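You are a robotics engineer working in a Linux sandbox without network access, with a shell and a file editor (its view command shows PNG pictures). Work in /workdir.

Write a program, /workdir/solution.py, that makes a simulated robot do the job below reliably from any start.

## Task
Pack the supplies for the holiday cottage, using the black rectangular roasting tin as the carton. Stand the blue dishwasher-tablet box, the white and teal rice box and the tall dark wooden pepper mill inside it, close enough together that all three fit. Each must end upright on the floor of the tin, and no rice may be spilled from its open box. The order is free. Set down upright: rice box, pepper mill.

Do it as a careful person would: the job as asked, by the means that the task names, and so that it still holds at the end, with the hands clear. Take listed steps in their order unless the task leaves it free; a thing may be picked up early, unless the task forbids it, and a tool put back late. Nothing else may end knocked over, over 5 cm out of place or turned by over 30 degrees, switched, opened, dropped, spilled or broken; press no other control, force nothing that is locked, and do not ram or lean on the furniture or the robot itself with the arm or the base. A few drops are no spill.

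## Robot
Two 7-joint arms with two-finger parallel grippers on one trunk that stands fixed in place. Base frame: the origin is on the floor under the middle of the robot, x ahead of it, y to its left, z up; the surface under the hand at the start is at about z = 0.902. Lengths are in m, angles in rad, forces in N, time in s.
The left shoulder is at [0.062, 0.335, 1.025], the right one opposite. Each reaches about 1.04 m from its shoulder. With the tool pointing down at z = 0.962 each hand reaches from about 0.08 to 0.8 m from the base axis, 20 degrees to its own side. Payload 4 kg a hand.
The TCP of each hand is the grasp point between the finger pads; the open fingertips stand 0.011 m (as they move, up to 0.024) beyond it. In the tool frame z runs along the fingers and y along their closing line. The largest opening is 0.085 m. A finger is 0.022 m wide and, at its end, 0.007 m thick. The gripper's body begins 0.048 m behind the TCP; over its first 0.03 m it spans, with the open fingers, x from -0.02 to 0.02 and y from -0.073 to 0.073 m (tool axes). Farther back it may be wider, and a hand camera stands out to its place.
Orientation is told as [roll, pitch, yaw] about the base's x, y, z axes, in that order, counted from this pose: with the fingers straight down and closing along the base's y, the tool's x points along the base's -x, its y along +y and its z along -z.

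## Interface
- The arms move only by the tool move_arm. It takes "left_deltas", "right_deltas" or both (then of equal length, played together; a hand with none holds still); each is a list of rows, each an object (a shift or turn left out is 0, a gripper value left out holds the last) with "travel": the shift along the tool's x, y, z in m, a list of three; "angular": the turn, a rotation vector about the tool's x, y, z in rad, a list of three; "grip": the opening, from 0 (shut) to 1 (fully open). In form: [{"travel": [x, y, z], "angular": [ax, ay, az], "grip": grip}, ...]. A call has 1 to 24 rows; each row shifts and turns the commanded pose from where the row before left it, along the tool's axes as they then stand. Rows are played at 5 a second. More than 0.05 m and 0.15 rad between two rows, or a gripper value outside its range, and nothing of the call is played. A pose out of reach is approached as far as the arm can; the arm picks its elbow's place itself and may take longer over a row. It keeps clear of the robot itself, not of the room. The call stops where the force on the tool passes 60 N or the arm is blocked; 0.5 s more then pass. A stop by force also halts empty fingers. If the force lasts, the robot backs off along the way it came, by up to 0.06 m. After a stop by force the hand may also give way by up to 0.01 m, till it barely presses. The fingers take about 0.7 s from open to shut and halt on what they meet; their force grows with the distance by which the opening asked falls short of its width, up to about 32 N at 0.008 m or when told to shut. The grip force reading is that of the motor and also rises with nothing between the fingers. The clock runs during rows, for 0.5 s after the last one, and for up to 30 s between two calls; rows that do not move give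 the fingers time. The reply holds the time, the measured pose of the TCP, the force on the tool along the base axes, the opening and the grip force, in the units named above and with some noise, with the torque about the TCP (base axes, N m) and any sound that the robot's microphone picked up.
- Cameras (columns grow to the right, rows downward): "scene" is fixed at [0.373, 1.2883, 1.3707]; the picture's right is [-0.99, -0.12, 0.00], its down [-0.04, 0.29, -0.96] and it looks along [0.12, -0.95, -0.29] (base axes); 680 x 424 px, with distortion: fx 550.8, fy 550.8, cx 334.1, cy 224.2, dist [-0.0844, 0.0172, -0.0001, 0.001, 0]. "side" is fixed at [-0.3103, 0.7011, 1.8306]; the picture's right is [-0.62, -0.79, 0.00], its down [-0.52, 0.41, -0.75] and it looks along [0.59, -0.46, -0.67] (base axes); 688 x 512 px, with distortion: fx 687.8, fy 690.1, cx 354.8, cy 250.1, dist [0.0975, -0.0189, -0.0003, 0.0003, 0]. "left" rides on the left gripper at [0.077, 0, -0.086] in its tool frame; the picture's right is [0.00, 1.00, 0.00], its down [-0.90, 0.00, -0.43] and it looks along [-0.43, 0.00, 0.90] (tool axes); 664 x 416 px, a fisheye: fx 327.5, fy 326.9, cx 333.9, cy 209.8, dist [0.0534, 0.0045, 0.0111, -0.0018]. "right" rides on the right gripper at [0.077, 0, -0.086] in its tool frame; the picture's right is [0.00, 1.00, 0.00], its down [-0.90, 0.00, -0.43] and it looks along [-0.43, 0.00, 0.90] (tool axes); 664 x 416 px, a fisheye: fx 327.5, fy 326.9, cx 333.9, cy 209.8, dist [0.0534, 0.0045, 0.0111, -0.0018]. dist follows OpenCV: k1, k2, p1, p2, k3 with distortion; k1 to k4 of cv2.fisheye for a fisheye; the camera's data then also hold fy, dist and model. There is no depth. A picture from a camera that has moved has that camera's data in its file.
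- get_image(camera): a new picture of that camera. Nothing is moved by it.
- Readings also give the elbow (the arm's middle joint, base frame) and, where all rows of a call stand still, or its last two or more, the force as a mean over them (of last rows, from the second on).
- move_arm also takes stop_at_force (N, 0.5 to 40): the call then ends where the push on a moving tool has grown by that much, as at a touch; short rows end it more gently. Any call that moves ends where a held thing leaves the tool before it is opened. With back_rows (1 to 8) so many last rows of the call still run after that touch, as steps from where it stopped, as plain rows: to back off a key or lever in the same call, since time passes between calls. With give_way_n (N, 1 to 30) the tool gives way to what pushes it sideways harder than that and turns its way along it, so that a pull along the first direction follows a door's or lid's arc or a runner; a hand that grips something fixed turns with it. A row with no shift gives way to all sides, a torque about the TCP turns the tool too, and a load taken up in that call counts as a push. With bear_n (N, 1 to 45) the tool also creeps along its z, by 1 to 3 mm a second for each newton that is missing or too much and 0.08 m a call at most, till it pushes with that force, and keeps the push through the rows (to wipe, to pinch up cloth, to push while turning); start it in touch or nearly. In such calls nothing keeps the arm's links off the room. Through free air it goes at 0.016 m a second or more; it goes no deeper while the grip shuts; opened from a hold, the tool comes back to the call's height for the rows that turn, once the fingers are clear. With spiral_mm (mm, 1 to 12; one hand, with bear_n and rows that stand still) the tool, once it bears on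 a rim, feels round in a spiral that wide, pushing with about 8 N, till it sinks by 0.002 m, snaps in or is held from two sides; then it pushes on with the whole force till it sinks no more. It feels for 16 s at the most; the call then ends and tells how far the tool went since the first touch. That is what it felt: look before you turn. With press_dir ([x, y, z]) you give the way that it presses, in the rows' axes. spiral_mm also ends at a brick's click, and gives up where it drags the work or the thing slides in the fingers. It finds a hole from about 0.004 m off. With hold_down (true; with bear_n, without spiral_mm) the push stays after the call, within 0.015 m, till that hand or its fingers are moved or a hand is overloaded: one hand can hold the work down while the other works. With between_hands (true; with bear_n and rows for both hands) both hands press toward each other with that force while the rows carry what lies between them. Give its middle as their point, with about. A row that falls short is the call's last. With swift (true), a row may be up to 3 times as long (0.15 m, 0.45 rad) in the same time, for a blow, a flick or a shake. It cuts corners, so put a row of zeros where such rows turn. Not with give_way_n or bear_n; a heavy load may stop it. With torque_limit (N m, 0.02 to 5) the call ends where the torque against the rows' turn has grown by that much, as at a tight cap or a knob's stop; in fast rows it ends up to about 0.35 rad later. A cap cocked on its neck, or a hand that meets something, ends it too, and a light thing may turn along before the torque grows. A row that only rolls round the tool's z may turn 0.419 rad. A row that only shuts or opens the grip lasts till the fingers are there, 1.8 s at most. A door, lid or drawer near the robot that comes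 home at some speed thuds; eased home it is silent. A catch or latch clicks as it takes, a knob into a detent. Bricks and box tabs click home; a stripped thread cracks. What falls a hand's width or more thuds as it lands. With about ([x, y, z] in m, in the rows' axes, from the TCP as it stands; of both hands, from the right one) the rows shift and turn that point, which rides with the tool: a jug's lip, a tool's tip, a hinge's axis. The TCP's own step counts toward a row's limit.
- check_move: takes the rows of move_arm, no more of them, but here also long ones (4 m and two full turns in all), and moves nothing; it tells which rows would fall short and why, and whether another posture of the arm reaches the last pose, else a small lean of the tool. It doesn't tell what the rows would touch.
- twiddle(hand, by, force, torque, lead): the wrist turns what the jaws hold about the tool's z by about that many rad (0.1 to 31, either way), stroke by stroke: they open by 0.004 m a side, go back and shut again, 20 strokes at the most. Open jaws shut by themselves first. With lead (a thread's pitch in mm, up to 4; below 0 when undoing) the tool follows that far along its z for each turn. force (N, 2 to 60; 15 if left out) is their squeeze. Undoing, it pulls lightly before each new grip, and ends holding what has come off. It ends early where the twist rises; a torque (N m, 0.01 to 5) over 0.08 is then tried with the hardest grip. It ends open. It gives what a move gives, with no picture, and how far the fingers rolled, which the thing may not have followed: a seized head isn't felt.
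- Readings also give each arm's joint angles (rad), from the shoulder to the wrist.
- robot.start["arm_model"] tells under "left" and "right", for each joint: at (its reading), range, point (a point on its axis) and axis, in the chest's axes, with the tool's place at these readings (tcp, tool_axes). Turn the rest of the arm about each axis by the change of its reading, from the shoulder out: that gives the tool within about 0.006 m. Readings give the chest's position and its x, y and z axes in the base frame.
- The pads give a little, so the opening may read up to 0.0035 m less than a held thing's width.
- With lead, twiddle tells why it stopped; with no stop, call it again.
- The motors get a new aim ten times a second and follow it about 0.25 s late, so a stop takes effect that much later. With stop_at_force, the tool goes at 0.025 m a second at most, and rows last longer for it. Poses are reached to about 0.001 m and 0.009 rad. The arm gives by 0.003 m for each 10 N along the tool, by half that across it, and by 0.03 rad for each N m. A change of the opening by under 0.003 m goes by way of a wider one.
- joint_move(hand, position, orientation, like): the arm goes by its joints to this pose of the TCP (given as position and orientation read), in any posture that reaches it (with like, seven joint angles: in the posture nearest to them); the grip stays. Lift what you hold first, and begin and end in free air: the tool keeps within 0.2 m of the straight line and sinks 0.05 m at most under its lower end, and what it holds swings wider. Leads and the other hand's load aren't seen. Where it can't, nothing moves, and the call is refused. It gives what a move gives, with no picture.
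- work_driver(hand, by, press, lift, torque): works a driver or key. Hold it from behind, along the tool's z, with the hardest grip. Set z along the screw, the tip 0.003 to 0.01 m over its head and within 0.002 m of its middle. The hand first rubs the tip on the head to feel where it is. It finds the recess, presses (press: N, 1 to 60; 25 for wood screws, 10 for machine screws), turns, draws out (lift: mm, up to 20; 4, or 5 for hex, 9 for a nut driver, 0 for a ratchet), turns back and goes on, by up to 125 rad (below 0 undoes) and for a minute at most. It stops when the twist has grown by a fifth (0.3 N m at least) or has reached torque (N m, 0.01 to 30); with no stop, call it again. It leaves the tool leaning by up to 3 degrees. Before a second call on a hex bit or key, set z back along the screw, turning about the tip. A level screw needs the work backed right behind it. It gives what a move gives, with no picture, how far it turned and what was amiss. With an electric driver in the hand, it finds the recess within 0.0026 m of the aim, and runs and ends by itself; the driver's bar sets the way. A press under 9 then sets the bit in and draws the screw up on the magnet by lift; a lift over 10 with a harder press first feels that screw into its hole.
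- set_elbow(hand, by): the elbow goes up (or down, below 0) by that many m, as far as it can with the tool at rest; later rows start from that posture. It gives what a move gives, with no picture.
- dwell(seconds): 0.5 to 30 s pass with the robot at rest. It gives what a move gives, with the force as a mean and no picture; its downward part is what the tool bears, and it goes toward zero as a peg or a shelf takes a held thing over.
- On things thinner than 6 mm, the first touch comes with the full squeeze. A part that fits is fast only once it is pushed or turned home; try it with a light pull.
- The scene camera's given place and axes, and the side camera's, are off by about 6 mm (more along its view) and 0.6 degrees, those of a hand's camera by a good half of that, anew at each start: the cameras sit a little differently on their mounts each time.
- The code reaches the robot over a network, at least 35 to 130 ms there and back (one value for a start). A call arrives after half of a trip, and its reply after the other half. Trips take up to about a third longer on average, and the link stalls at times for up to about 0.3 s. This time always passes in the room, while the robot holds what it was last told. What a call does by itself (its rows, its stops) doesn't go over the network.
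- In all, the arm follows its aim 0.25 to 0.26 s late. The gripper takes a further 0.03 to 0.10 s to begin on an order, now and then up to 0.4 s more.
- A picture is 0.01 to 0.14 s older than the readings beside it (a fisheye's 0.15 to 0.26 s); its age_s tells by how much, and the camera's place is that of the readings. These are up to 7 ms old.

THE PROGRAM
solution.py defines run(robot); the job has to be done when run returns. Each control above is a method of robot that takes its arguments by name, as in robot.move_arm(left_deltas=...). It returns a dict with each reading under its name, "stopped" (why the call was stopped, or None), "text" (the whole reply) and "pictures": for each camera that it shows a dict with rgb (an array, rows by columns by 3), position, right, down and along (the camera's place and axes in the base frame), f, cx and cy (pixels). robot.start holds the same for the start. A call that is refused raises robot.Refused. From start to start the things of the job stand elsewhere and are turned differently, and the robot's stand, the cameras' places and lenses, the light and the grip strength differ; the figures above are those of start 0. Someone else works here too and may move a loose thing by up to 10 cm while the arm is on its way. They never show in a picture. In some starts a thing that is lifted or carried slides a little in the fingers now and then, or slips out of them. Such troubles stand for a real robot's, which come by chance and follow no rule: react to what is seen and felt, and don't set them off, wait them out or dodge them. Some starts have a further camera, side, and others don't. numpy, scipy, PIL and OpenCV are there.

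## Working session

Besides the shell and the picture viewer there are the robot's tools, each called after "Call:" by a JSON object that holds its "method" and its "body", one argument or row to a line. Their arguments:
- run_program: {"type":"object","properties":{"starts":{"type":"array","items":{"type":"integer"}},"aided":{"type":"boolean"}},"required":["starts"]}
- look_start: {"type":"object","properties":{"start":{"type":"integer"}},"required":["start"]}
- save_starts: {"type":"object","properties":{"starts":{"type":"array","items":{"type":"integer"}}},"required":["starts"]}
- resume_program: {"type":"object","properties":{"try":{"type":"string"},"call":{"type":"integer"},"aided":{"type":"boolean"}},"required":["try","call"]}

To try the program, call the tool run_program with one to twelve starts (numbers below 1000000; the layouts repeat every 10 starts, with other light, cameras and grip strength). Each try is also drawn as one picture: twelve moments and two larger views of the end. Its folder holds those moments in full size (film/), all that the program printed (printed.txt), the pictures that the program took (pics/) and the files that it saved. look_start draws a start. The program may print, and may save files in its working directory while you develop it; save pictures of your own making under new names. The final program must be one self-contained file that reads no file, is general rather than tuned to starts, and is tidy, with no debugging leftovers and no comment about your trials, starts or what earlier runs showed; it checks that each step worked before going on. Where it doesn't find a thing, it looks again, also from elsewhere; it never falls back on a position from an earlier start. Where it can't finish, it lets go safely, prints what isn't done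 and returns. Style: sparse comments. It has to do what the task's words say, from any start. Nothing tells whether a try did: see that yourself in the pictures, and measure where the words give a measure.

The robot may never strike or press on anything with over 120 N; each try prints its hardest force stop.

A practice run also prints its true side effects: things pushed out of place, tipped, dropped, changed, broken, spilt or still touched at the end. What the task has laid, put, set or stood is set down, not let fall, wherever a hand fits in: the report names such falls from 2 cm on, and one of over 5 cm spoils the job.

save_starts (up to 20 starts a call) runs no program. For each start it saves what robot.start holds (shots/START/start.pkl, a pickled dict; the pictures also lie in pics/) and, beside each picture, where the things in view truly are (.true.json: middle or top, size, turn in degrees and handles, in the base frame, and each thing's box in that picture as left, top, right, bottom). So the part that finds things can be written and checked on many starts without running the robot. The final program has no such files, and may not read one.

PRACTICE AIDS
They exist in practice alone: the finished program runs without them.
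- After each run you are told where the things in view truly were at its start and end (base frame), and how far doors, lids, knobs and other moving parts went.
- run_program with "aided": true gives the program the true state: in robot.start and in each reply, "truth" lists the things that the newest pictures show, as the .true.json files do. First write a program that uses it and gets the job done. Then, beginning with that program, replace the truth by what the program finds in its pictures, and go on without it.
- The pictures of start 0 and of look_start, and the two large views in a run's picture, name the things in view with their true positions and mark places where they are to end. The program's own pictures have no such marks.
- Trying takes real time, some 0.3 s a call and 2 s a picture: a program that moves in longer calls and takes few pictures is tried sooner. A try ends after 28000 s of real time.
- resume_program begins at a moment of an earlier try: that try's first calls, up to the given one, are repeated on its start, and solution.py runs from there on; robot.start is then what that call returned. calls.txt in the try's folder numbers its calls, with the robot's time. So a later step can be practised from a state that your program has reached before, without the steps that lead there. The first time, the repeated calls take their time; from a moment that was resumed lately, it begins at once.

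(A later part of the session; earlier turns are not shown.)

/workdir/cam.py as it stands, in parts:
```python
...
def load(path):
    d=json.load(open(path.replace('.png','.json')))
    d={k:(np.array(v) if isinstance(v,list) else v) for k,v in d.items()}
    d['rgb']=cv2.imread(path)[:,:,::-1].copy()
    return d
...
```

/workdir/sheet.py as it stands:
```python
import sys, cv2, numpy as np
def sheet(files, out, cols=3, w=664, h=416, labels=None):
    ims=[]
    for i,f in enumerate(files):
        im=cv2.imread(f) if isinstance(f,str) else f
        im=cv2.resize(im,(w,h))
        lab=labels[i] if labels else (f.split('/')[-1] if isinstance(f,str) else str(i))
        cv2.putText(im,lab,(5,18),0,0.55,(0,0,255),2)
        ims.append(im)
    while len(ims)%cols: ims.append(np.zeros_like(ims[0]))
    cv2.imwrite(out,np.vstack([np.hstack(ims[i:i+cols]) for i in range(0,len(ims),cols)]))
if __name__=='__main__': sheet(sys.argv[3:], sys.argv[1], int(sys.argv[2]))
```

Call:
{"method": "run_program", "body": {
  "starts": [1,2,3,4,5,6,7,8,9],
  "aided": true
}}

```text
start 1: the program ran to its end; ended at 215 s after 130 calls; force stops 0; side effects: none; picture: runs/005_start1/film.png
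truly, at the start (base frame, m): dishwasher tablet box middle [0.69, -0.259, 0.992], turned -90.0 degrees; roasting tin top [0.53, 0.44, 0.908], turned 0.0 degrees; fragrant rice box middle [0.58, -0.302, 0.99], turned 168.0 degrees; pepper mill middle [0.872, 0.481, 0.981], turned -90.0 degrees; roasting tin middle [0.53, 0.44, 0.936], turned 0.0 degrees; dishwasher tablet middle [0.69, -0.212, 0.928], turned -90.0 degrees; tap spout middle [0.814, -0.11, 1.16], turned to -0.0 degrees (shut 0.0, open 40.0); dishwasher tablet middle [0.69, -0.244, 0.928], turned -90.0 degrees; dishwasher tablet middle [0.69, -0.276, 0.929], turned -90.0 degrees; tap lever middle [0.831, -0.091, 1.01], turned to 0.0 degrees (shut 0.0, open 30.0); dishwasher tablet middle [0.69, -0.308, 0.929], turned -90.0 degrees; tap heat collar middle [0.831, -0.122, 0.975], turned to 0.0 degrees (shut 0.0, open 70.0); sink plug middle [0.575, -0.03, 0.751], turned -90.0 degrees
truly, at the end (base frame, m): dishwasher tablet box middle [0.559, 0.408, 0.995], turned 0.0 degrees; roasting tin top [0.53, 0.44, 0.908], turned 0.0 degrees; fragrant rice box middle [0.439, 0.437, 0.993], turned 90.0 degrees; pepper mill middle [0.59, 0.481, 0.985], turned -162.0 degrees; pepper mill head middle [0.59, 0.481, 1.091], turned to -0.3 degrees (shut 0.0, open 360.0); soap dispenser pump middle [0.69, 0.63, 1.062], slid to -0.0 (shut 0.0, open 0.013); washing-up liquid cap middle [0.785, 0.565, 1.12], turned -55.0 degrees; mug middle [0.52, 0.67, 0.951], turned 110.0 degrees; roasting tin middle [0.53, 0.44, 0.936], turned 0.0 degrees; dishwasher tablet middle [0.543, 0.411, 0.932], turned 0.0 degrees; soap dispenser middle [0.69, 0.62, 0.972], turned -90.0 degrees; dishwasher tablet middle [0.511, 0.411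, 0.932], turned 0.0 degrees; dishwasher tablet middle [0.575, 0.411, 0.932], turned 0.0 degrees; teaspoon middle [0.55, 0.585, 0.911], turned 5.0 degrees; dishwasher tablet middle [0.607, 0.411, 0.932], turned 0.0 degrees; washing-up liquid middle [0.785, 0.565, 1.015], turned -55.0 degrees
truly, parts that move: tap spout turns from 0 (shut) to 40 (open) degrees: -0 at the start, -0 to -0 on the way, -0 at the end; tap lever turns from 0 (shut) to 30 (open) degrees: 0 at the start, 0 to 0 on the way, 0 at the end; tap heat collar turns from 0 (shut) to 70 (open) degrees: 0 at the start, 0 to 0 on the way, 0 at the end; soap dispenser pump slides from 0 (shut) to 13 (open) mm: -0 at the start, -0 to -0 on the way, -0 at the end; dish rack wing turns from 72 (shut) to 0 (open) degrees: -0 at the start, -0 to -0 on the way, -0 at the end; cup shelf turns from 85 (shut) to 0 (open) degrees: -0 at the start, -0 to -0 on the way, -0 at the end; pepper mill head turns from 0 (shut) to 360 (open) degrees: -0 at the start, -0.3 to -0 on the way, -0.3 at the end; spray bottle trigger turns from 0 (shut) to 20 (open) degrees: -0 at the start, -0 to -0 on the way, -0 at the end

start 2: the program ran to its end; ended at 220 s after 130 calls; force stops 0; side effects: none; picture: runs/005_start2/film.png
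truly, at the start (base frame, m): dishwasher tablet box middle [0.642, -0.328, 0.992], turned -142.0 degrees; roasting tin top [0.48, 0.39, 0.908], turned 0.0 degrees; fragrant rice box middle [0.501, -0.344, 0.99], turned -81.0 degrees; pepper mill middle [0.822, 0.431, 0.981], turned -90.0 degrees; roasting tin middle [0.48, 0.39, 0.936], turned 0.0 degrees; table spoon middle [0.751, 0.343, 0.99], turned 129.0 degrees; sink plug middle [0.525, -0.08, 0.751], turned -90.0 degrees; small whisk middle [0.751, 0.332, 1.004], turned -69.0 degrees; tap spout middle [0.764, -0.16, 1.16], turned to -0.0 degrees (shut 0.0, open 40.0); teaspoon middle [0.5, 0.535, 0.911], turned 5.0 degrees; tap lever middle [0.781, -0.141, 1.01], turned to 0.0 degrees (shut 0.0, open 30.0); soap dispenser pump middle [0.64, 0.58, 1.062], slid to -0.0 (shut 0.0, open 0.013); dishwasher tablet middle [0.629, -0.339, 0.929], turned -142.0 degrees; bowl scraper middle [0.776, 0.318, 0.997], turned -64.0 degrees; dishwasher tablet middle [0.655, -0.319, 0.929], turned -142.0 degrees; mug middle [0.47, 0.62, 0.951], turned 110.0 degrees
truly, at the end (base frame, m): dishwasher tablet box middle [0.509, 0.357, 0.995], turned 0.0 degrees; roasting tin top [0.48, 0.39, 0.908], turned 0.0 degrees; fragrant rice box middle [0.391, 0.389, 0.993], turned -90.0 degrees; pepper mill middle [0.536, 0.43, 0.985], turned -159.0 degrees; pepper mill head middle [0.536, 0.43, 1.091], turned to 0.1 degrees (shut 0.0, open 360.0); soap dispenser pump middle [0.64, 0.58, 1.062], slid to -0.0 (shut 0.0, open 0.013); washing-up liquid cap middle [0.735, 0.515, 1.12], turned -55.0 degrees; mug middle [0.47, 0.62, 0.951], turned 110.0 degrees; roasting tin middle [0.48, 0.39, 0.936], turned 0.0 degrees; soap dispenser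 middle [0.64, 0.57, 0.972], turned -90.0 degrees; dishwasher tablet middle [0.493, 0.357, 0.932], turned 0.0 degrees; dishwasher tablet middle [0.461, 0.357, 0.932], turned 0.0 degrees; tap spout middle [0.764, -0.16, 1.16], turned to -0.0 degrees (shut 0.0, open 40.0); dishwasher tablet middle [0.525, 0.357, 0.932], turned 0.0 degrees; teaspoon middle [0.5, 0.535, 0.911], turned 5.0 degrees; washing-up liquid middle [0.735, 0.515, 1.015], turned -55.0 degrees
truly, parts that move: tap spout turns from 0 (shut) to 40 (open) degrees: -0 at the start, -0 to -0 on the way, -0 at the end; tap lever turns from 0 (shut) to 30 (open) degrees: 0 at the start, 0 to 0 on the way, 0 at the end; soap dispenser pump slides from 0 (shut) to 13 (open) mm: -0 at the start, -0 to -0 on the way, -0 at the end; cup shelf turns from 85 (shut) to 0 (open) degrees: -0 at the start, -0 to -0 on the way, -0 at the end; dish rack wing turns from 72 (shut) to 0 (open) degrees: -0 at the start, -0 to -0 on the way, -0 at the end; tap heat collar turns from 0 (shut) to 70 (open) degrees: 0 at the start, 0 to 0 on the way, 0 at the end; pepper mill head turns from 0 (shut) to 360 (open) degrees: -0 at the start, -0 to 0.1 on the way, 0.1 at the end; spray bottle trigger turns from 0 (shut) to 20 (open) degrees: -0 at the start, -0 to -0 on the way, -0 at the end

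start 3: the program ran to its end; ended at 218 s after 130 calls; force stops 0; side effects: none; picture: runs/005_start3/film.png
truly, at the start (base frame, m): dishwasher tablet box middle [0.601, -0.28, 0.992], turned -112.0 degrees; roasting tin top [0.48, 0.39, 0.908], turned 0.0 degrees; fragrant rice box middle [0.49, -0.327, 0.99], turned -90.0 degrees; pepper mill middle [0.822, 0.431, 0.981], turned -90.0 degrees; dishwasher tablet middle [0.619, -0.236, 0.928], turned -112.0 degrees; dishwasher tablet middle [0.607, -0.266, 0.928], turned -112.0 degrees; dishwasher tablet middle [0.595, -0.296, 0.928], turned -112.0 degrees; roasting tin middle [0.48, 0.39, 0.936], turned 0.0 degrees; sink plug middle [0.525, -0.08, 0.751], turned -90.0 degrees; tap spout middle [0.764, -0.159, 1.16], turned to -0.0 degrees (shut 0.0, open 40.0); tap lever middle [0.781, -0.141, 1.01], turned to 0.0 degrees (shut 0.0, open 30.0); tap heat collar middle [0.781, -0.172, 0.975], turned to 0.0 degrees (shut 0.0, open 70.0)
truly, at the end (base frame, m): dishwasher tablet box middle [0.51, 0.359, 0.995], turned 0.0 degrees; roasting tin top [0.48, 0.39, 0.908], turned 0.0 degrees; fragrant rice box middle [0.389, 0.388, 0.993], turned -90.0 degrees; pepper mill middle [0.54, 0.432, 0.985], turned -159.0 degrees; pepper mill head middle [0.54, 0.432, 1.091], turned to -0.0 degrees (shut 0.0, open 360.0); soap dispenser pump middle [0.64, 0.58, 1.062], slid to -0.0 (shut 0.0, open 0.013); washing-up liquid cap middle [0.735, 0.515, 1.12], turned -55.0 degrees; mug middle [0.47, 0.62, 0.951], turned 110.0 degrees; roasting tin middle [0.48, 0.39, 0.936], turned 0.0 degrees; soap dispenser middle [0.64, 0.57, 0.972], turned -90.0 degrees; tap spout middle [0.764, -0.159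, 1.16], turned to -0.0 degrees (shut 0.0, open 40.0); dishwasher tablet middle [0.494, 0.36, 0.932], turned 0.0 degrees; dishwasher tablet middle [0.462, 0.36, 0.932], turned 0.0 degrees; dishwasher tablet middle [0.526, 0.36, 0.932], turned 0.0 degrees; teaspoon middle [0.5, 0.535, 0.911], turned 5.0 degrees; washing-up liquid middle [0.735, 0.515, 1.015], turned -55.0 degrees
truly, parts that move: tap spout turns from 0 (shut) to 40 (open) degrees: -0 at the start, -0 to -0 on the way, -0 at the end; tap lever turns from 0 (shut) to 30 (open) degrees: 0 at the start, 0 to 0 on the way, 0 at the end; tap heat collar turns from 0 (shut) to 70 (open) degrees: 0 at the start, 0 to 0 on the way, 0 at the end; soap dispenser pump slides from 0 (shut) to 13 (open) mm: -0 at the start, -0 to -0 on the way, -0 at the end; cup shelf turns from 85 (shut) to 0 (open) degrees: -0 at the start, -0 to -0 on the way, -0 at the end; dish rack wing turns from 72 (shut) to 0 (open) degrees: -0 at the start, -0 to -0 on the way, -0 at the end; pepper mill head turns from 0 (shut) to 360 (open) degrees: -0 at the start, -0 to -0 on the way, -0 at the end; spray bottle trigger turns from 0 (shut) to 20 (open) degrees: -0 at the start, -0 to -0 on the way, -0 at the end

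start 4: the program ran to its end; ended at 208 s after 130 calls; force stops 0; side effects: none; picture: runs/005_start4/film.png
truly, at the start (base frame, m): dishwasher tablet box middle [0.559, -0.276, 0.992], turned 76.0 degrees; roasting tin top [0.43, 0.44, 0.908], turned 0.0 degrees; fragrant rice box middle [0.44, -0.277, 0.99], turned -90.0 degrees; pepper mill middle [0.772, 0.481, 0.981], turned -90.0 degrees; roasting tin middle [0.43, 0.44, 0.936], turned 0.0 degrees; table spoon middle [0.701, 0.393, 0.99], turned 129.0 degrees; small whisk middle [0.701, 0.382, 1.004], turned -69.0 degrees; tap spout middle [0.714, -0.11, 1.16], turned to -0.0 degrees (shut 0.0, open 40.0); bowl scraper middle [0.726, 0.368, 0.997], turned -64.0 degrees; slim spoon middle [0.747, 0.354, 1.004], turned 104.0 degrees; fork middle [0.716, 0.418, 0.984], turned -38.0 degrees; teaspoon middle [0.45, 0.585, 0.911], turned 5.0 degrees; coffee spoon middle [0.732, 0.402, 0.961], turned 115.0 degrees; fork middle [0.74, 0.365, 0.98], turned 139.0 degrees; slotted turner middle [0.761, 0.341, 1.025], turned -120.0 degrees; fork middle [0.747, 0.37, 0.98], turned 141.0 degrees
truly, at the end (base frame, m): dishwasher tablet box middle [0.458, 0.409, 0.995], turned 180.0 degrees; roasting tin top [0.43, 0.44, 0.908], turned 0.0 degrees; fragrant rice box middle [0.343, 0.442, 0.993], turned -90.0 degrees; pepper mill middle [0.49, 0.477, 0.985], turned -159.0 degrees; pepper mill head middle [0.49, 0.477, 1.091], turned to 0.0 degrees (shut 0.0, open 360.0); soap dispenser pump middle [0.59, 0.63, 1.062], slid to -0.0 (shut 0.0, open 0.013); washing-up liquid cap middle [0.685, 0.565, 1.12], turned -55.0 degrees; tap spout middle [0.714, -0.11, 1.16], turned to -0.0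 degrees (shut 0.0, open 40.0); mug middle [0.42, 0.67, 0.951], turned 110.0 degrees; roasting tin middle [0.43, 0.44, 0.936], turned 0.0 degrees; soap dispenser middle [0.59, 0.62, 0.972], turned -90.0 degrees; dishwasher tablet middle [0.442, 0.41, 0.932], turned 180.0 degrees; dishwasher tablet middle [0.41, 0.41, 0.932], turned 180.0 degrees; dishwasher tablet middle [0.474, 0.41, 0.932], turned 180.0 degrees; teaspoon middle [0.45, 0.585, 0.911], turned 5.0 degrees; dishwasher tablet middle [0.505, 0.409, 0.932], turned 180.0 degrees
truly, parts that move: tap spout turns from 0 (shut) to 40 (open) degrees: -0 at the start, -0 to -0 on the way, -0 at the end; tap lever turns from 0 (shut) to 30 (open) degrees: 0 at the start, 0 to 0 on the way, 0 at the end; cup shelf turns from 85 (shut) to 0 (open) degrees: -0 at the start, -0 to -0 on the way, -0 at the end; tap heat collar turns from 0 (shut) to 70 (open) degrees: 0 at the start, 0 to 0 on the way, 0 at the end; soap dispenser pump slides from 0 (shut) to 13 (open) mm: -0 at the start, -0 to -0 on the way, -0 at the end; pepper mill head turns from 0 (shut) to 360 (open) degrees: -0 at the start, -0 to -0 on the way, 0 at the end; dish rack wing turns from 72 (shut) to 0 (open) degrees: -0 at the start, -0 to -0 on the way, -0 at the end; spray bottle trigger turns from 0 (shut) to 20 (open) degrees: -0 at the start, -0 to -0 on the way, -0 at the end

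start 5: the program crashed; ended at 194 s after 124 calls; force stops 0; side effects: rice box broken; picture: runs/005_start5/film.png
truly, at the start (base frame, m): dishwasher tablet box middle [0.56, -0.233, 0.991], turned -13.0 degrees; roasting tin top [0.43, 0.39, 0.908], turned 0.0 degrees; fragrant rice box middle [0.506, -0.355, 0.99], turned 1.0 degrees; pepper mill middle [0.772, 0.431, 0.981], turned -90.0 degrees; soap dispenser pump middle [0.59, 0.58, 1.062], slid to -0.0 (shut 0.0, open 0.013); roasting tin middle [0.43, 0.39, 0.936], turned 0.0 degrees; washing-up liquid cap middle [0.685, 0.515, 1.12], turned -55.0 degrees; teaspoon middle [0.45, 0.535, 0.911], turned 5.0 degrees; mug middle [0.42, 0.62, 0.951], turned 110.0 degrees; soap dispenser middle [0.59, 0.57, 0.972], turned -90.0 degrees; washing-up liquid middle [0.685, 0.515, 1.015], turned -55.0 degrees; table spoon middle [0.701, 0.343, 0.99], turned 129.0 degrees; small whisk middle [0.701, 0.332, 1.004], turned -69.0 degrees; fork middle [0.716, 0.368, 0.984], turned -38.0 degrees; pepper mill head middle [0.772, 0.431, 1.087], turned to -0.0 degrees (shut 0.0, open 360.0); bowl scraper middle [0.726, 0.318, 0.997], turned -64.0 degrees
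truly, at the end (base frame, m): dishwasher tablet box middle [0.461, 0.36, 0.995], turned 0.0 degrees; roasting tin top [0.43, 0.39, 0.908], turned 0.0 degrees; fragrant rice box middle [0.346, -0.022, 0.997], turned 90.0 degrees; pepper mill middle [0.772, 0.431, 0.981], turned -90.0 degrees; tap spout middle [0.714, -0.16, 1.16], turned to -0.0 degrees (shut 0.0, open 40.0); cup shelf middle [0.629, -0.468, 0.965], turned to -0.0 degrees (shut 85.0, open 0.0); sink plug middle [0.475, -0.08, 0.751], turned -90.0 degrees; tap lever middle [0.731, -0.141, 1.01], turned to 0.0 degrees (shut 0.0, open 30.0); dish rack wing middle [0.626, -0.601, 1.04], turned to -0.0 degrees (shut 72.0, open 0.0); tap heat collar middle [0.731, -0.172, 0.975], turned to 0.0 degrees (shut 0.0, open 70.0); dish rack middle [0.621, -0.619, 1.049], turned -90.0 degrees
truly, parts that move: soap dispenser pump slides from 0 (shut) to 13 (open) mm: -0 at the start, -0 to -0 on the way, -0 at the end; pepper mill head turns from 0 (shut) to 360 (open) degrees: -0 at the start, -0 to -0 on the way, -0 at the end; tap spout turns from 0 (shut) to 40 (open) degrees: -0 at the start, -0 to -0 on the way, -0 at the end; tap lever turns from 0 (shut) to 30 (open) degrees: 0 at the start, 0 to 0 on the way, 0 at the end; cup shelf turns from 85 (shut) to 0 (open) degrees: -0 at the start, -0 to -0 on the way, -0 at the end; dish rack wing turns from 72 (shut) to 0 (open) degrees: -0 at the start, -0 to -0 on the way, -0 at the end; tap heat collar turns from 0 (shut) to 70 (open) degrees: 0 at the start, 0 to 0 on the way, 0 at the end; spray bottle trigger turns from 0 (shut) to 20 (open) degrees: -0 at the start, -0 to -0 on the way, -0 at the end
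Traceback (most recent call last):
  File "solution.py", line 248, in run
    try: j.main()
         ~~~~~~^^
  File "solution.py", line 241, in main
    s.to_ledge(k,other); s.to_tin(k)
                         ~~~~~~~~^^^
  File "solution.py", line 181, in to_tin
    q=s.pick_box(L,k); top=s.at(k)[2]; hang=SIZE[k][2]-(top-q[2])
  File "solution.py", line 134, in pick_box
    raise RuntimeError('no grasp')
RuntimeError: no grasp

start 6: the program crashed; ended at 89 s after 48 calls; force stops 0; side effects: none; picture: runs/005_start6/film.png
truly, at the start (base frame, m): dishwasher tablet box middle [0.529, -0.242, 0.992], turned -98.0 degrees; roasting tin top [0.43, 0.44, 0.908], turned 0.0 degrees; fragrant rice box middle [0.44, -0.277, 0.99], turned -90.0 degrees; pepper mill middle [0.772, 0.481, 0.981], turned -90.0 degrees; tap spout middle [0.714, -0.109, 1.16], turned to -0.0 degrees (shut 0.0, open 40.0); dishwasher tablet middle [0.535, -0.195, 0.928], turned -98.0 degrees; dishwasher tablet middle [0.535, -0.195, 0.914], turned -98.0 degrees; roasting tin middle [0.43, 0.44, 0.936], turned 0.0 degrees; tap lever middle [0.731, -0.091, 1.01], turned to 0.0 degrees (shut 0.0, open 30.0); dishwasher tablet middle [0.531, -0.227, 0.928], turned -98.0 degrees; dishwasher tablet middle [0.531, -0.227, 0.914], turned -98.0 degrees; dishwasher tablet middle [0.527, -0.259, 0.928], turned -98.0 degrees; tap heat collar middle [0.731, -0.122, 0.975], turned to 0.0 degrees (shut 0.0, open 70.0); table spoon middle [0.701, 0.393, 0.99], turned 129.0 degrees; small whisk middle [0.701, 0.382, 1.004], turned -69.0 degrees; sink plug middle [0.475, -0.03, 0.751], turned -90.0 degrees
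truly, at the end (base frame, m): dishwasher tablet box middle [0.529, -0.242, 0.992], turned -98.0 degrees; roasting tin top [0.43, 0.44, 0.908], turned 0.0 degrees; fragrant rice box middle [0.44, -0.277, 0.99], turned -90.0 degrees; pepper mill middle [0.772, 0.481, 0.981], turned -90.0 degrees; dishwasher tablet middle [0.527, -0.259, 0.928], turned -98.0 degrees; dishwasher tablet middle [0.531, -0.227, 0.928], turned -98.0 degrees; dishwasher tablet middle [0.535, -0.195, 0.928], turned -98.0 degrees; dishwasher tablet middle [0.531, -0.227, 0.914], turned -98.0 degrees; dishwasher tablet middle [0.535, -0.195, 0.914], turned -98.0 degrees; cup shelf middle [0.629, -0.418, 0.965], turned to -0.0 degrees (shut 85.0, open 0.0); tap spout middle [0.714, -0.109, 1.16], turned to -0.0 degrees (shut 0.0, open 40.0); small whisk middle [0.701, 0.382, 1.004], turned -69.0 degrees; dish rack wing middle [0.626, -0.551, 1.04], turned to -0.0 degrees (shut 72.0, open 0.0); table spoon middle [0.701, 0.393, 0.99], turned 129.0 degrees; washing-up liquid cap middle [0.685, 0.565, 1.12], turned -55.0 degrees; roasting tin middle [0.43, 0.44, 0.936], turned 0.0 degrees
truly, parts that move: tap spout turns from 0 (shut) to 40 (open) degrees: -0 at the start, -0 to -0 on the way, -0 at the end; tap lever turns from 0 (shut) to 30 (open) degrees: 0 at the start, 0 to 0 on the way, 0 at the end; tap heat collar turns from 0 (shut) to 70 (open) degrees: 0 at the start, 0 to 0 on the way, 0 at the end; cup shelf turns from 85 (shut) to 0 (open) degrees: -0 at the start, -0 to -0 on the way, -0 at the end; soap dispenser pump slides from 0 (shut) to 13 (open) mm: -0 at the start, -0 to -0 on the way, -0 at the end; dish rack wing turns from 72 (shut) to 0 (open) degrees: -0 at the start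, -0 to -0 on the way, -0 at the end; pepper mill head turns from 0 (shut) to 360 (open) degrees: -0 at the start, -0 to -0 on the way, -0 at the end; spray bottle trigger turns from 0 (shut) to 20 (open) degrees: -0 at the start, -0 to -0 on the way, -0 at the end
Traceback (most recent call last):
  File "solution.py", line 248, in run
    try: j.main()
         ~~~~~~^^
  File "solution.py", line 241, in main
    s.to_ledge(k,other); s.to_tin(k)
    ~~~~~~~~~~^^^^^^^^^
  File "solution.py", line 160, in to_ledge
    q=s.pick_box(R,k); top=s.at(k)[2]
  File "solution.py", line 134, in pick_box
    raise RuntimeError('no grasp')
RuntimeError: no grasp

start 7: the program crashed; ended at 114 s after 70 calls; force stops 0; side effects: rice box tipped; picture: runs/005_start7/film.png
truly, at the start (base frame, m): dishwasher tablet box middle [0.647, -0.3, 0.992], turned 0.0 degrees; roasting tin top [0.444, 0.413, 0.908], turned 9.0 degrees; fragrant rice box middle [0.49, -0.277, 0.99], turned -90.0 degrees; pepper mill middle [0.822, 0.481, 0.981], turned -90.0 degrees; roasting tin middle [0.444, 0.413, 0.936], turned 9.0 degrees; teaspoon middle [0.5, 0.585, 0.911], turned 5.0 degrees; table spoon middle [0.751, 0.393, 0.99], turned 129.0 degrees; mug middle [0.47, 0.67, 0.951], turned 110.0 degrees; soap dispenser pump middle [0.64, 0.63, 1.062], slid to -0.0 (shut 0.0, open 0.013); small whisk middle [0.751, 0.382, 1.004], turned -69.0 degrees; washing-up liquid cap middle [0.735, 0.565, 1.12], turned -55.0 degrees; sink plug middle [0.525, -0.03, 0.751], turned -90.0 degrees; tap spout middle [0.764, -0.11, 1.16], turned to -0.0 degrees (shut 0.0, open 40.0); soap dispenser middle [0.64, 0.62, 0.972], turned -90.0 degrees; bowl scraper middle [0.776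, 0.368, 0.997], turned -64.0 degrees; fork middle [0.766, 0.418, 0.984], turned -38.0 degrees
truly, at the end (base frame, m): dishwasher tablet box middle [0.647, -0.3, 0.992], turned 0.0 degrees; roasting tin top [0.444, 0.413, 0.908], turned 9.0 degrees; fragrant rice box middle [0.576, -0.098, 0.852], turned -96.0 degrees; pepper mill middle [0.822, 0.481, 0.981], turned -90.0 degrees; tap heat collar middle [0.781, -0.122, 0.975], turned to 0.0 degrees (shut 0.0, open 70.0); tap lever middle [0.781, -0.091, 1.01], turned to 0.0 degrees (shut 0.0, open 30.0); dishwasher tablet middle [0.631, -0.301, 0.929], turned 0.0 degrees; dishwasher tablet middle [0.663, -0.301, 0.929], turned 0.0 degrees; dishwasher tablet middle [0.663, -0.301, 0.915], turned 0.0 degrees; dishwasher tablet middle [0.695, -0.301, 0.929], turned 0.0 degrees; sink plug middle [0.525, -0.03, 0.751], turned -90.0 degrees; tap spout middle [0.764, -0.11, 1.16], turned to -0.0 degrees (shut 0.0, open 40.0); cup shelf middle [0.679, -0.418, 0.965], turned to -0.0 degrees (shut 85.0, open 0.0); dish rack wing middle [0.676, -0.551, 1.04], turned to -0.0 degrees (shut 72.0, open 0.0); dish rack middle [0.671, -0.569, 1.049], turned -90.0 degrees
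truly, parts that move: soap dispenser pump slides from 0 (shut) to 13 (open) mm: -0 at the start, -0 to -0 on the way, -0 at the end; tap spout turns from 0 (shut) to 40 (open) degrees: -0 at the start, -0 to -0 on the way, -0 at the end; tap lever turns from 0 (shut) to 30 (open) degrees: 0 at the start, 0 to 0 on the way, 0 at the end; cup shelf turns from 85 (shut) to 0 (open) degrees: -0 at the start, -0 to -0 on the way, -0 at the end; pepper mill head turns from 0 (shut) to 360 (open) degrees: -0 at the start, -0 to -0 on the way, -0 at the end; dish rack wing turns from 72 (shut) to 0 (open) degrees: -0 at the start, -0 to -0 on the way, -0 at the end; tap heat collar turns from 0 (shut) to 70 (open) degrees: 0 at the start, 0 to 0 on the way, 0 at the end; spray bottle trigger turns from 0 (shut) to 20 (open) degrees: -0 at the start, -0 to -0 on the way, -0 at the end
Traceback (most recent call last):
  File "solution.py", line 248, in run
    try: j.main()
         ~~~~~~^^
  File "solution.py", line 241, in main
    s.to_ledge(k,other); s.to_tin(k)
                         ~~~~~~~~^^^
  File "solution.py", line 181, in to_tin
    q=s.pick_box(L,k); top=s.at(k)[2]; hang=SIZE[k][2]-(top-q[2])
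  File "solution.py", line 134, in pick_box
    raise RuntimeError('no grasp')
RuntimeError: no grasp

start 8: the program ran to its end; ended at 229 s after 143 calls; force stops 0; side effects: none; picture: runs/005_start8/film.png
truly, at the start (base frame, m): dishwasher tablet box middle [0.609, -0.252, 0.991], turned -13.0 degrees; roasting tin top [0.48, 0.39, 0.908], turned 0.0 degrees; fragrant rice box middle [0.49, -0.327, 0.99], turned -90.0 degrees; pepper mill middle [0.822, 0.431, 0.981], turned -90.0 degrees; tap spout middle [0.764, -0.16, 1.16], turned to -0.0 degrees (shut 0.0, open 40.0); tap lever middle [0.781, -0.141, 1.01], turned to 0.0 degrees (shut 0.0, open 30.0); roasting tin middle [0.48, 0.39, 0.936], turned 0.0 degrees; tap heat collar middle [0.781, -0.172, 0.975], turned to 0.0 degrees (shut 0.0, open 70.0); sink plug middle [0.525, -0.08, 0.751], turned -90.0 degrees
truly, at the end (base frame, m): dishwasher tablet box middle [0.509, 0.357, 0.995], turned 0.0 degrees; roasting tin top [0.48, 0.39, 0.908], turned 0.0 degrees; fragrant rice box middle [0.389, 0.39, 0.993], turned -90.0 degrees; pepper mill middle [0.541, 0.432, 0.985], turned -158.0 degrees; pepper mill head middle [0.541, 0.432, 1.091], turned to 0.0 degrees (shut 0.0, open 360.0); soap dispenser pump middle [0.64, 0.58, 1.062], slid to -0.0 (shut 0.0, open 0.013); washing-up liquid cap middle [0.735, 0.515, 1.12], turned -55.0 degrees; mug middle [0.47, 0.62, 0.951], turned 110.0 degrees; roasting tin middle [0.48, 0.39, 0.936], turned 0.0 degrees; soap dispenser middle [0.64, 0.57, 0.972], turned -90.0 degrees; tap spout middle [0.764, -0.16, 1.16], turned to -0.0 degrees (shut 0.0, open 40.0); teaspoon middle [0.5, 0.535, 0.911], turned 5.0 degrees; washing-up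 liquid middle [0.735, 0.515, 1.015], turned -55.0 degrees; spray bottle trigger middle [0.777, 0.678, 1.129], turned to -0.0 degrees (shut 0.0, open 20.0); small whisk middle [0.751, 0.332, 1.004], turned -69.0 degrees; table spoon middle [0.751, 0.343, 0.99], turned 129.0 degrees
truly, parts that move: tap spout turns from 0 (shut) to 40 (open) degrees: -0 at the start, -0 to -0 on the way, -0 at the end; tap lever turns from 0 (shut) to 30 (open) degrees: 0 at the start, 0 to 0 on the way, 0 at the end; tap heat collar turns from 0 (shut) to 70 (open) degrees: 0 at the start, 0 to 0 on the way, 0 at the end; soap dispenser pump slides from 0 (shut) to 13 (open) mm: -0 at the start, -0 to -0 on the way, -0 at the end; pepper mill head turns from 0 (shut) to 360 (open) degrees: -0 at the start, -0 to -0 on the way, 0 at the end; cup shelf turns from 85 (shut) to 0 (open) degrees: -0 at the start, -0 to -0 on the way, -0 at the end; dish rack wing turns from 72 (shut) to 0 (open) degrees: -0 at the start, -0 to -0 on the way, -0 at the end; spray bottle trigger turns from 0 (shut) to 20 (open) degrees: -0 at the start, -0 to -0 on the way, -0 at the end

start 9: the program crashed; ended at 131 s after 82 calls; force stops 0; side effects: rice box broken; picture: runs/005_start9/film.png
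truly, at the start (base frame, m): dishwasher tablet box middle [0.699, -0.339, 0.992], turned 153.0 degrees; roasting tin top [0.53, 0.39, 0.908], turned 0.0 degrees; fragrant rice box middle [0.54, -0.327, 0.99], turned -90.0 degrees; pepper mill middle [0.872, 0.431, 0.981], turned -90.0 degrees; roasting tin middle [0.53, 0.39, 0.936], turned 0.0 degrees; mug middle [0.52, 0.62, 0.951], turned 110.0 degrees; teaspoon middle [0.55, 0.535, 0.911], turned 5.0 degrees; soap dispenser pump middle [0.69, 0.58, 1.062], slid to -0.0 (shut 0.0, open 0.013); table spoon middle [0.801, 0.343, 0.99], turned 129.0 degrees; washing-up liquid cap middle [0.785, 0.515, 1.12], turned -55.0 degrees; soap dispenser middle [0.69, 0.57, 0.972], turned -90.0 degrees; small whisk middle [0.801, 0.332, 1.004], turned -69.0 degrees; sink plug middle [0.575, -0.08, 0.751], turned -90.0 degrees; washing-up liquid middle [0.785, 0.515, 1.015], turned -55.0 degrees
truly, at the end (base frame, m): dishwasher tablet box middle [0.699, -0.339, 0.992], turned 153.0 degrees; roasting tin top [0.53, 0.39, 0.908], turned 0.0 degrees; fragrant rice box middle [0.445, -0.025, 0.997], turned -90.0 degrees; pepper mill middle [0.872, 0.431, 0.981], turned -90.0 degrees; tap spout middle [0.814, -0.16, 1.16], turned to -0.0 degrees (shut 0.0, open 40.0); sink plug middle [0.575, -0.08, 0.751], turned -90.0 degrees; tap lever middle [0.831, -0.141, 1.01], turned to 0.0 degrees (shut 0.0, open 30.0); dishwasher tablet middle [0.713, -0.347, 0.929], turned 153.0 degrees; tap heat collar middle [0.831, -0.172, 0.975], turned to 0.0 degrees (shut 0.0, open 70.0); cup shelf middle [0.729, -0.468, 0.965], turned to -0.0 degrees (shut 85.0, open 0.0)
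truly, parts that move: soap dispenser pump slides from 0 (shut) to 13 (open) mm: -0 at the start, -0 to -0 on the way, -0 at the end; tap spout turns from 0 (shut) to 40 (open) degrees: -0 at the start, -0 to -0 on the way, -0 at the end; cup shelf turns from 85 (shut) to 0 (open) degrees: -0 at the start, -0 to -0 on the way, -0 at the end; dish rack wing turns from 72 (shut) to 0 (open) degrees: -0 at the start, -0 to -0 on the way, -0 at the end; tap lever turns from 0 (shut) to 30 (open) degrees: 0 at the start, 0 to 0 on the way, 0 at the end; tap heat collar turns from 0 (shut) to 70 (open) degrees: 0 at the start, 0 to 0 on the way, 0 at the end; spray bottle trigger turns from 0 (shut) to 20 (open) degrees: -0 at the start, -0 to -0 on the way, -0 at the end; pepper mill head turns from 0 (shut) to 360 (open) degrees: -0 at the start, -0 to -0 on the way, -0 at the end
Traceback (most recent call last):
  File "solution.py", line 248, in run
    try: j.main()
         ~~~~~~^^
  File "solution.py", line 241, in main
    s.to_ledge(k,other); s.to_tin(k)
                         ~~~~~~~~^^^
  File "solution.py", line 181, in to_tin
    q=s.pick_box(L,k); top=s.at(k)[2]; hang=SIZE[k][2]-(top-q[2])
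  File "solution.py", line 134, in pick_box
    raise RuntimeError('no grasp')
RuntimeError: no grasp
```

```bash
cd /workdir; for s in 1 2 3 4 5 6 7 8 9; do echo == $s; grep -E "grip 0 |LOST" runs/005_start$s/dev.txt | cut -c1-60 | awk '{printf "%s %s %s; ", $1,$4,$5}'; echo; done; f=runs/005_start7/dev.txt; grep -n -A32 "grip 0 " $f | head -42 | cut -c1-260
```

```text
== 1
right 0.0472 20.7; left 0.0473 20.2; right 0.0713 20.9; left 0.0706 20.8; left 0.0444 20.8; 
== 2
right 0.0461 27.9; left 0.0454 28.5; right 0.0703 29.2; left 0.0708 29.5; left 0.0442 29.3; 
== 3
right 0.0467 31.5; left 0.0466 31.0; right 0.0704 31.4; left 0.0704 31.5; left 0.0444 31.1; 
== 4
right 0.047 21.2; left 0.0469 20.0; right 0.0709 20.7; left 0.071 20.9; left 0.0449 20.8; 
== 5
right 0.069 35.3; left 0.0679 38.1; right 0.0423 34.0; left 0.0418 36.5; left 0.0405 37.5; left 0.0408 38.7; left 0.0399 39.8; 
== 6

== 7
right 0.0468 22.8; 
== 8
right 0.0454 28.8; left 0.044 30.1; right 0.0694 30.8; LOST  ; right 0.0686 30.9; left 0.0689 32.0; left 0.0444 32.6; 
== 9
right 0.0431 35.4; left 0.0404 41.1; left 0.0405 40.1; left 0.041 41.0; left 0.0402 40.9; 
33:right grip 0 0.0468 22.8 [-0.8, 1.9, 2.5] None
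34-route [ 0.46947879 -0.22061844] 0.07852120859954011
35-right go [ 0.49  -0.277  1.096 -1.571  0.3    0.   ] err [-0.001  0.    -0.001 -0.006 -0.001 -0.002]  [0.581, 0.347, 0.389, 1.337, 0.162, 1.546, -1.794] t 66.1 [0.7, 0.1, -1.9] 0.0419 []
36-   TRUTH rice [0.489, -0.278, 0.999] -90.0 1 [0.913, 1.085]
37-  look 12 lifted rice
38-right go [ 0.395 -0.02   1.096 -1.571  0.3    0.   ] err [-0.     0.    -0.     0.009  0.006 -0.003]  [1.016, 0.524, 0.272, 1.051, 0.086, 1.796, -2.318] t 70.0 [0.1, 0.1, -1.3] 0.0425 []
39-   TRUTH rice [0.419, -0.077, 1.015] -94.0 48 [0.912, 1.118]
40-  look 13 carried rice
41-right go [ 0.395 -0.02   1.051 -1.571  0.3    0.   ] err [-0.     0.     0.045  0.007  0.002 -0.005] stopped in row 2 (right hand): the force on the tool changed by as much as was asked; the commanded pose now lies on the row's line, as far along as t [1.01
42-put ledge rice touch True dz 0.03289999999999993
43-  look 14 put ledge rice
44-right grip 0.06 0.0609 0.1 [0.9, -1.2, 0.1] None
45-   TRUTH rice [0.515, -0.15, 0.993] -82.0 39 [0.907, 1.078]
46-  look 15 released ledge rice
47-right go [ 0.395 -0.02   1.155 -1.564  0.304 -0.003] err [-0.001 -0.001  0.001 -0.     0.     0.   ]  [0.998, 0.538, 0.281, 0.831, 0.086, 1.997, -2.278] t 74.7 [0.0, -0.5, 0.3] 0.0609 []
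48-right go [ 0.394 -0.021  1.217 -1.564  0.304 -0.003] err [-0.001 -0.001 -0.042 -0.002 -0.002  0.005]  [1.07, 0.553, 0.466, 0.768, 0.005, 2.053, -2.206] t 75.9 [0.4, 0.7, 0.2] 0.0852 []
49-   TRUTH rice [0.578, -0.099, 0.856] -113.0 86 [0.79, 0.922]
50-  look 16 after ledge rice
51-right go [ 0.45 -0.3   1.27  0.    0.44  0.  ] err [ 0.003 -0.002  0.002 -0.002  0.002  0.003]  [1.063, -0.15, 0.77, 1.323, 0.22, 1.496, -0.246] t 79.7 [0.4, -0.5, 0.6] 0.0852 []
52-  look 17 survey
53-left go [ 0.395  0.04   1.25  -1.2    0.4    0.   ] err [-0.001  0.    -0.001  0.001  0.001 -0.   ]  [0.347, 0.101, -0.232, 1.182, -0.208, 1.532, 0.599] t 83.0 [-0.3, 0.7, 0.1] 0.085 []
54-  look 18 ledge view rice
55-grasp rice (np.float64(-2.276151456035732), array([ 0.578     , -0.099     ,  0.922     , -1.97222205,  0.3       ,
56-        0.        ]), 1.0)
57-left go [ 0.578 -0.099  1.042 -1.972  0.4    0.   ] err [ 0.001 -0.002  0.001  0.002 -0.005  0.   ]  [0.452, 0.962, -0.325, 0.436, -0.12, 1.676, 1.323] t 85.8 [0.9, -0.2, 0.0] 0.085 []
58-  look 19 view rice
59-left go [ 0.578 -0.099  0.972 -1.972  0.3    0.   ] err [ 0.    -0.001  0.001 -0.005  0.003 -0.002]  [0.473, 0.956, -0.29, 0.639, -0.061, 1.497, 1.346] t 87.6 [-0.9, -0.4, 0.9] 0.0664 []
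60-  look 20 pre rice
61-left go [ 0.578 -0.099  0.922 -1.972  0.3    0.   ] err [ 0.001  0.003  0.009  0.004  0.004 -0.003] stopped in row 12 (left hand): the force on the tool changed by as much as was asked; the commanded pose now lies on the row's line, as far along as t [0.454
62-left go [ 0.578 -0.099  0.972 -1.972  0.3    0.   ] err [-0.001 -0.001  0.001  0.002 -0.001  0.005]  [0.471, 0.942, -0.291, 0.67, -0.054, 1.473, 1.335] t 91.7 [-0.4, 0.8, 0.4] 0.0664 []
63-grasp rice (np.float64(-2.276151456035732), array([ 0.578     , -0.099     ,  0.922     , -1.97222205,  0.3       ,
64-        0.        ]), 1.0)
65-left go [ 0.578 -0.099  1.042 -1.972  0.4    0.   ] err [ 0.001 -0.002 -0.001 -0.005 -0.002  0.001]  [0.445, 0.962, -0.335, 0.447, -0.113, 1.667, 1.332] t 93.5 [0.0, -0.4, 0.3] 0.0855 []
```

```bash
cd /workdir; f=runs/005_start9/dev.txt; grep -n -A22 "grip 0 " $f | head -34 | cut -c1-240; echo; grep -n -m2 -B3 -A2 stopped runs/005_start6/dev.txt | cut -c1-300; echo; grep -n -E "TRUTH|stopped|LOST|grip" runs/005_start8/dev.txt | cut -c1-150 | head -30
```

```text
33:right grip 0 0.0431 35.4 [-0.4, 0.3, 1.4] None
34-route [ 0.51947879 -0.27061844] 0.07289843776433541
35-right go [ 0.54  -0.327  1.096 -1.571  0.3    0.   ] err [-0.    -0.002 -0.     0.     0.004 -0.002]  [0.452, 0.442, 0.442, 1.204, 0.119, 1.55, -1.621] t 65.4 [-0.1, 0.2, -2.0] 0.0377 []
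36-   TRUTH rice [0.54, -0.328, 1.005] -90.0 1 [0.92, 1.091]
37-  look 12 lifted rice
38-right go [ 0.445 -0.02   1.096 -1.571  0.3    0.   ] err [-0.003  0.003  0.002  0.    -0.009  0.002]  [0.958, 0.613, 0.339, 0.894, 0.038, 1.841, -2.224] t 69.7 [0.5, 0.9, -1.4] 0.0361 []
39-   TRUTH rice [0.443, -0.025, 0.997] -90.0 1 [0.912, 1.083]
40-  look 13 carried rice
41-right go [ 0.445 -0.02   1.051 -1.571  0.3    0.   ] err [-0.003  0.002  0.047  0.001 -0.01  -0.   ] stopped in row 2 (right hand): the force on the tool changed by as much as was asked; the commanded pose now lies on the row's line, as 
42-put ledge rice touch True dz 0.03479999999999994
43-  look 14 put ledge rice
44-right grip 0.06 0.0608 0.0 [-1.0, -0.5, -0.3] None
45-   TRUTH rice [0.445, -0.025, 0.997] -90.0 0 [0.912, 1.082]
46-  look 15 released ledge rice
47-right go [ 0.442 -0.018  1.158 -1.569  0.298  0.   ] err [ 0.    -0.     0.    -0.004 -0.009  0.011]  [0.927, 0.642, 0.347, 0.642, 0.037, 2.051, -2.185] t 74.8 [-0.1, -0.3, -0.2] 0.0608 []
48-right go [ 0.443 -0.018  1.218 -1.573  0.289  0.011] err [ 0.    -0.    -0.055  0.007 -0.008  0.008]  [0.929, 0.632, 0.346, 0.642, 0.04, 2.047, -2.178] t 75.6 [-0.1, -0.2, -0.4] 0.0854 []
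49-  look 16 after ledge rice
50-right go [ 0.45 -0.3   1.27  0.    0.44  0.  ] err [-0.001  0.001  0.     0.     0.002 -0.002]  [0.817, -0.127, 0.572, 1.33, 0.171, 1.487, -0.211] t 79.5 [0.2, 0.5, -0.1] 0.0854 []
51-  look 17 survey
52-left go [ 0.445  0.04   1.25  -1.2    0.4    0.   ] err [ 0.001 -0.001 -0.001  0.001 -0.     0.002]  [0.367, 0.215, -0.161, 1.042, -0.213, 1.571, 0.648] t 82.8 [-0.1, -0.9, 1.0] 0.0849 []
53-  look 18 ledge view rice
54-grasp rice (np.float64(-2.3), array([ 0.445     , -0.025     ,  1.063     , -1.57079633,  0.3       ,
55-        0.        ]), 1.0)
--
62:left grip 0 0.0404 41.1 [-0.2, 0.5, 0.1] None
63-left grip 0.066 0.0658 0.0 [-0.3, 0.0, -0.6] None
64-left go [ 0.445 -0.025  1.113 -1.571  0.3    0.   ] err [ 0.     0.    -0.     0.003 -0.    -0.003]  [0.442, 0.386, -0.246, 1.22, -0.148, 1.363, 0.923] t 94.9 [0.2, -0.1, 0.0] 0.0658 []
65-grasp rice (np.float64(-2.3), array([ 0.445     , -0.025     ,  1.063     , -1.57079633,  0.3       ,
66-        0.        ]), 1.0)
67-left go [ 0.445 -0.025  1.183 -1.571  0.4    0.   ] err [-0.001  0.002  0.001 -0.002 -0.004  0.003]  [0.382, 0.347, -0.265, 1.08, -0.229, 1.487, 0.942] t 96.8 [0.3, -0.6, 0.3] 0.0852 []
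68-  look 22 view rice
69-left go [ 0.445 -0.025  1.113 -1.571  0.3    0.   ] err [ 0.002 -0.002  0.    -0.002  0.005  0.   ]  [0.438, 0.391, -0.257, 1.213, -0.145, 1.361, 0.923] t 98.6 [-0.3, 0.7, -0.3] 0.0664 []
70-  look 23 pre rice
71-left go [ 0.445 -0.025  1.063 -1.571  0.3    0.   ] err [ 0.     0.001 -0.    -0.002  0.004 -0.002]  [0.445, 0.396, -0.225, 1.365, -0.168, 1.211, 0.972] t 102.1 [-0.2, 0.0, 0.1] 0.0664 []

28-  look 9 view rice
29-right go [ 0.44  -0.277  1.106 -1.571  0.3    0.   ] err [-0.    -0.     0.    -0.004 -0.002 -0.004]  [0.323, 0.229, -0.045, 1.445, 0.286, 1.581, -1.957] t 57.5 [0.2, -0.4, 0.3] 0.0661 []
30-  look 10 pre rice
31:right go [ 0.44  -0.277  1.056 -1.571  0.3    0.   ] err [ 0.001  0.001  0.003  0.003 -0.001  0.   ] stopped in row 12 (right hand): the force on the tool changed by as much as was asked; the commanded pose now lies on the row's line, as far along as  [0.325, 0.246, -0.045, 1.574, 0.291, 1.436, -
32-right go [ 0.44  -0.277  1.106 -1.571  0.3    0.   ] err [-0.001  0.     0.001  0.003 -0.001 -0.001]  [0.33, 0.223, -0.042, 1.45, 0.288, 1.578, -1.951] t 62.4 [0.0, 0.0, -0.4] 0.0666 []
33-grasp rice (np.float64(-2.18), array([ 0.44      , -0.277     ,  1.056     , -1.57079633,  0.3       ,
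--
36-  look 11 view rice
37-right go [ 0.44  -0.277  1.106 -1.571  0.3    0.   ] err [-0.001  0.001 -0.    -0.004  0.002 -0.005]  [0.337, 0.23, -0.033, 1.447, 0.288, 1.583, -1.958] t 66.3 [-0.1, 0.1, -0.2] 0.0658 []
38-  look 12 pre rice
39:right go [ 0.44  -0.277  1.056 -1.571  0.3    0.   ] err [-0.    -0.001  0.003  0.003 -0.003  0.002] stopped in row 12 (right hand): the force on the tool changed by as much as was asked; the commanded pose now lies on the row's line, as far along as  [0.332, 0.243, -0.031, 1.581, 0.288, 1.429, -
40-right go [ 0.44  -0.277  1.106 -1.571  0.3    0.   ] err [-0.    -0.001  0.001  0.005 -0.003 -0.   ]  [0.335, 0.223, -0.028, 1.449, 0.283, 1.576, -1.943] t 71.2 [0.2, 0.1, -0.1] 0.0661 []
41-grasp rice (np.float64(-2.18), array([ 0.44      , -0.277     ,  1.056     , -1.57079633,  0.3       ,

33:right grip 0 0.0454 28.8 [0.4, 0.0, 1.1] None
36:   TRUTH rice [0.491, -0.326, 1.029] -90.0 1 [0.943, 1.115]
39:   TRUTH rice [0.393, -0.018, 1.027] -90.0 0 [0.942, 1.113]
41:right go [ 0.395 -0.02   1.051 -1.571  0.3    0.   ] err [-0.001 -0.001  0.017  0.005 -0.004 -0.002] stopped in row 9 (right hand): the force on th
43:   TRUTH rice [0.394, -0.019, 0.997] -90.0 0 [0.912, 1.083]
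45:right grip 0.06 0.0606 0.0 [0.2, -0.4, -0.4] None
62:left grip 0 0.044 30.1 [-0.2, 0.3, 0.1] None
64:   TRUTH rice [0.394, -0.02, 1.082] -90.0 0 [0.997, 1.168]
67:   TRUTH rice [0.389, 0.219, 1.077] -90.0 0 [0.992, 1.162]
70:   TRUTH rice [0.389, 0.389, 1.077] -90.0 1 [0.991, 1.162]
72:left go [ 0.39   0.39   1.047 -1.571  0.3    0.   ] err [-0.001  0.     0.02   0.001 -0.002 -0.002] stopped in row 19 (left hand): the force on the
74:   TRUTH rice [0.389, 0.39, 0.993] -90.0 0 [0.908, 1.079]
76:left grip 0.06 0.0606 0.1 [0.0, 0.3, -0.6] None
89:right grip 0 0.0694 30.8 [-0.5, -1.0, 2.7] None
92:   TRUTH tablet [0.617, -0.223, 1.0] -13.0 0 [0.912, 1.088]
94:LOST
95:right grip 0.085 0.0853 0.1 [1.0, -0.1, -0.2] None
97:   TRUTH tablet [0.617, -0.224, 0.991] -13.0 1 [0.903, 1.079]
108:right grip 0 0.0686 30.9 [-0.2, 0.9, 2.3] None
111:   TRUTH tablet [0.616, -0.225, 1.022] -13.0 1 [0.934, 1.11]
114:   TRUTH tablet [0.395, -0.02, 1.022] -90.0 0 [0.935, 1.11]
116:right go [ 0.395 -0.02   1.056 -1.571  0.3    0.   ] err [-0.    -0.     0.02   0.001  0.002  0.003] stopped in row 7 (right hand): the force on t
118:   TRUTH tablet [0.395, -0.02, 0.999] -90.0 0 [0.912, 1.087]
120:right grip 0.08399999999999999 0.0846 0.2 [-0.9, -0.3, -0.5] None
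137:left grip 0 0.0689 32.0 [0.3, -0.7, 1.9] None
139:   TRUTH tablet [0.394, -0.02, 1.083] -90.0 1 [0.995, 1.171]
142:   TRUTH tablet [0.509, 0.189, 1.087] 0.0 1 [0.999, 1.175]
145:   TRUTH tablet [0.51, 0.358, 1.085] 0.0 1 [0.997, 1.173]
147:left go [0.509 0.359 1.052 0.    0.3   0.   ] err [-0.    -0.001  0.013  0.    -0.     0.   ] stopped in row 21 (left hand): the force on the tool
149:   TRUTH tablet [0.509, 0.357, 0.996] 0.0 1 [0.908, 1.084]
```

```bash
cd /workdir; sed -n 86,98p runs/005_start8/dev.txt | cut -c1-300; grep -n "TRUTH\|grip 0 " runs/005_start5/dev.txt | head -20 | cut -c1-120; python3 - <<'E'
import pickle,cv2,numpy as np
from sheet import sheet
ims=[];labs=[]
for s,idx in ((7,(10,11,12)),(9,(10,11,12)),(8,None),(3,(10,11,12))):
    L=pickle.load(open(f'runs/005_start{s}/log.pkl','rb'))
    if idx is None:
        i=[k for k,l in enumerate(L) if l['tag']=='lifted tablet'][0]; idx=(i-1,i,i+2)
    else: idx=[i+1 for i in idx]
    for i in idx: ims.append(L[i]['pic']['rgb'][:,:,::-1].copy()); labs.append(f"{s} {L[i]['tag']} {L[i]['opening']}")
sheet(ims,'v/a.jpg',3,560,351,labs)
E
```

```text
  look 29 pre tablet
right go [ 0.609 -0.252  1.06  -0.227  0.3    0.   ] err [-0.     0.    -0.001  0.003 -0.005 -0.002]  [0.667, 0.447, 0.73, 1.379, -0.239, 1.134, -0.185] t 122.8 [-0.3, -0.8, 0.0] 0.0848 []
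  look 30 at tablet
right grip 0 0.0694 30.8 [-0.5, -1.0, 2.7] None
route [ 0.57043274 -0.20603733] 1
right go [ 0.609 -0.252  1.1   -0.227  0.3    0.   ] err [ 0.    -0.001 -0.001 -0.002  0.002  0.   ]  [0.658, 0.428, 0.731, 1.278, -0.22, 1.243, -0.202] t 127.8 [-0.3, -0.4, 0.4] 0.0025 []
   TRUTH tablet [0.617, -0.223, 1.0] -13.0 0 [0.912, 1.088]
  look 31 lifted tablet
LOST
right grip 0.085 0.0853 0.1 [1.0, -0.1, -0.2] None
right go [ 0.609 -0.252  1.12  -0.227  0.3    0.   ] err [ 0.    -0.001 -0.    -0.002 -0.003  0.004]  [0.641, 0.424, 0.728, 1.21, -0.222, 1.314, -0.204] t 131.9 [0.3, 0.0, 0.1] 0.0853 []
   TRUTH tablet [0.617, -0.224, 0.991] -13.0 1 [0.903, 1.079]
  look 32 lost
33:right grip 0 0.069 35.3 [-0.1, -0.8, 3.4] None
36:   TRUTH tablet [0.56, -0.234, 1.031] -13.0 1 [0.943, 1.119]
39:   TRUTH tablet [0.345, -0.022, 1.032] -89.0 1 [0.943, 1.12]
43:   TRUTH tablet [0.344, -0.022, 1.0] -89.0 1 [0.912, 1.089]
62:left grip 0 0.0679 38.1 [0.0, 0.3, 3.7] None
64:   TRUTH tablet [0.343, -0.024, 1.085] -90.0 1 [0.997, 1.174]
67:   TRUTH tablet [0.459, 0.189, 1.085] 0.0 0 [0.997, 1.173]
70:   TRUTH tablet [0.46, 0.36, 1.088] 0.0 0 [1.0, 1.176]
74:   TRUTH tablet [0.461, 0.36, 0.996] 0.0 0 [0.908, 1.083]
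89:right grip 0 0.0423 34.0 [1.0, -0.3, 3.1] None
92:   TRUTH rice [0.505, -0.355, 1.028] 1.0 0 [0.943, 1.113]
95:   TRUTH rice [0.343, -0.02, 1.029] 90.0 0 [0.944, 1.115]
99:   TRUTH rice [0.345, -0.023, 0.997] 90.0 0 [0.912, 1.083]
118:left grip 0 0.0418 36.5 [0.2, 0.4, 0.3] None
129:left grip 0 0.0405 37.5 [0.3, 0.3, -0.1] None
140:left grip 0 0.0408 38.7 [0.2, 2.2, 0.0] None
151:left grip 0 0.0399 39.8 [0.5, 0.0, 1.5] None
```

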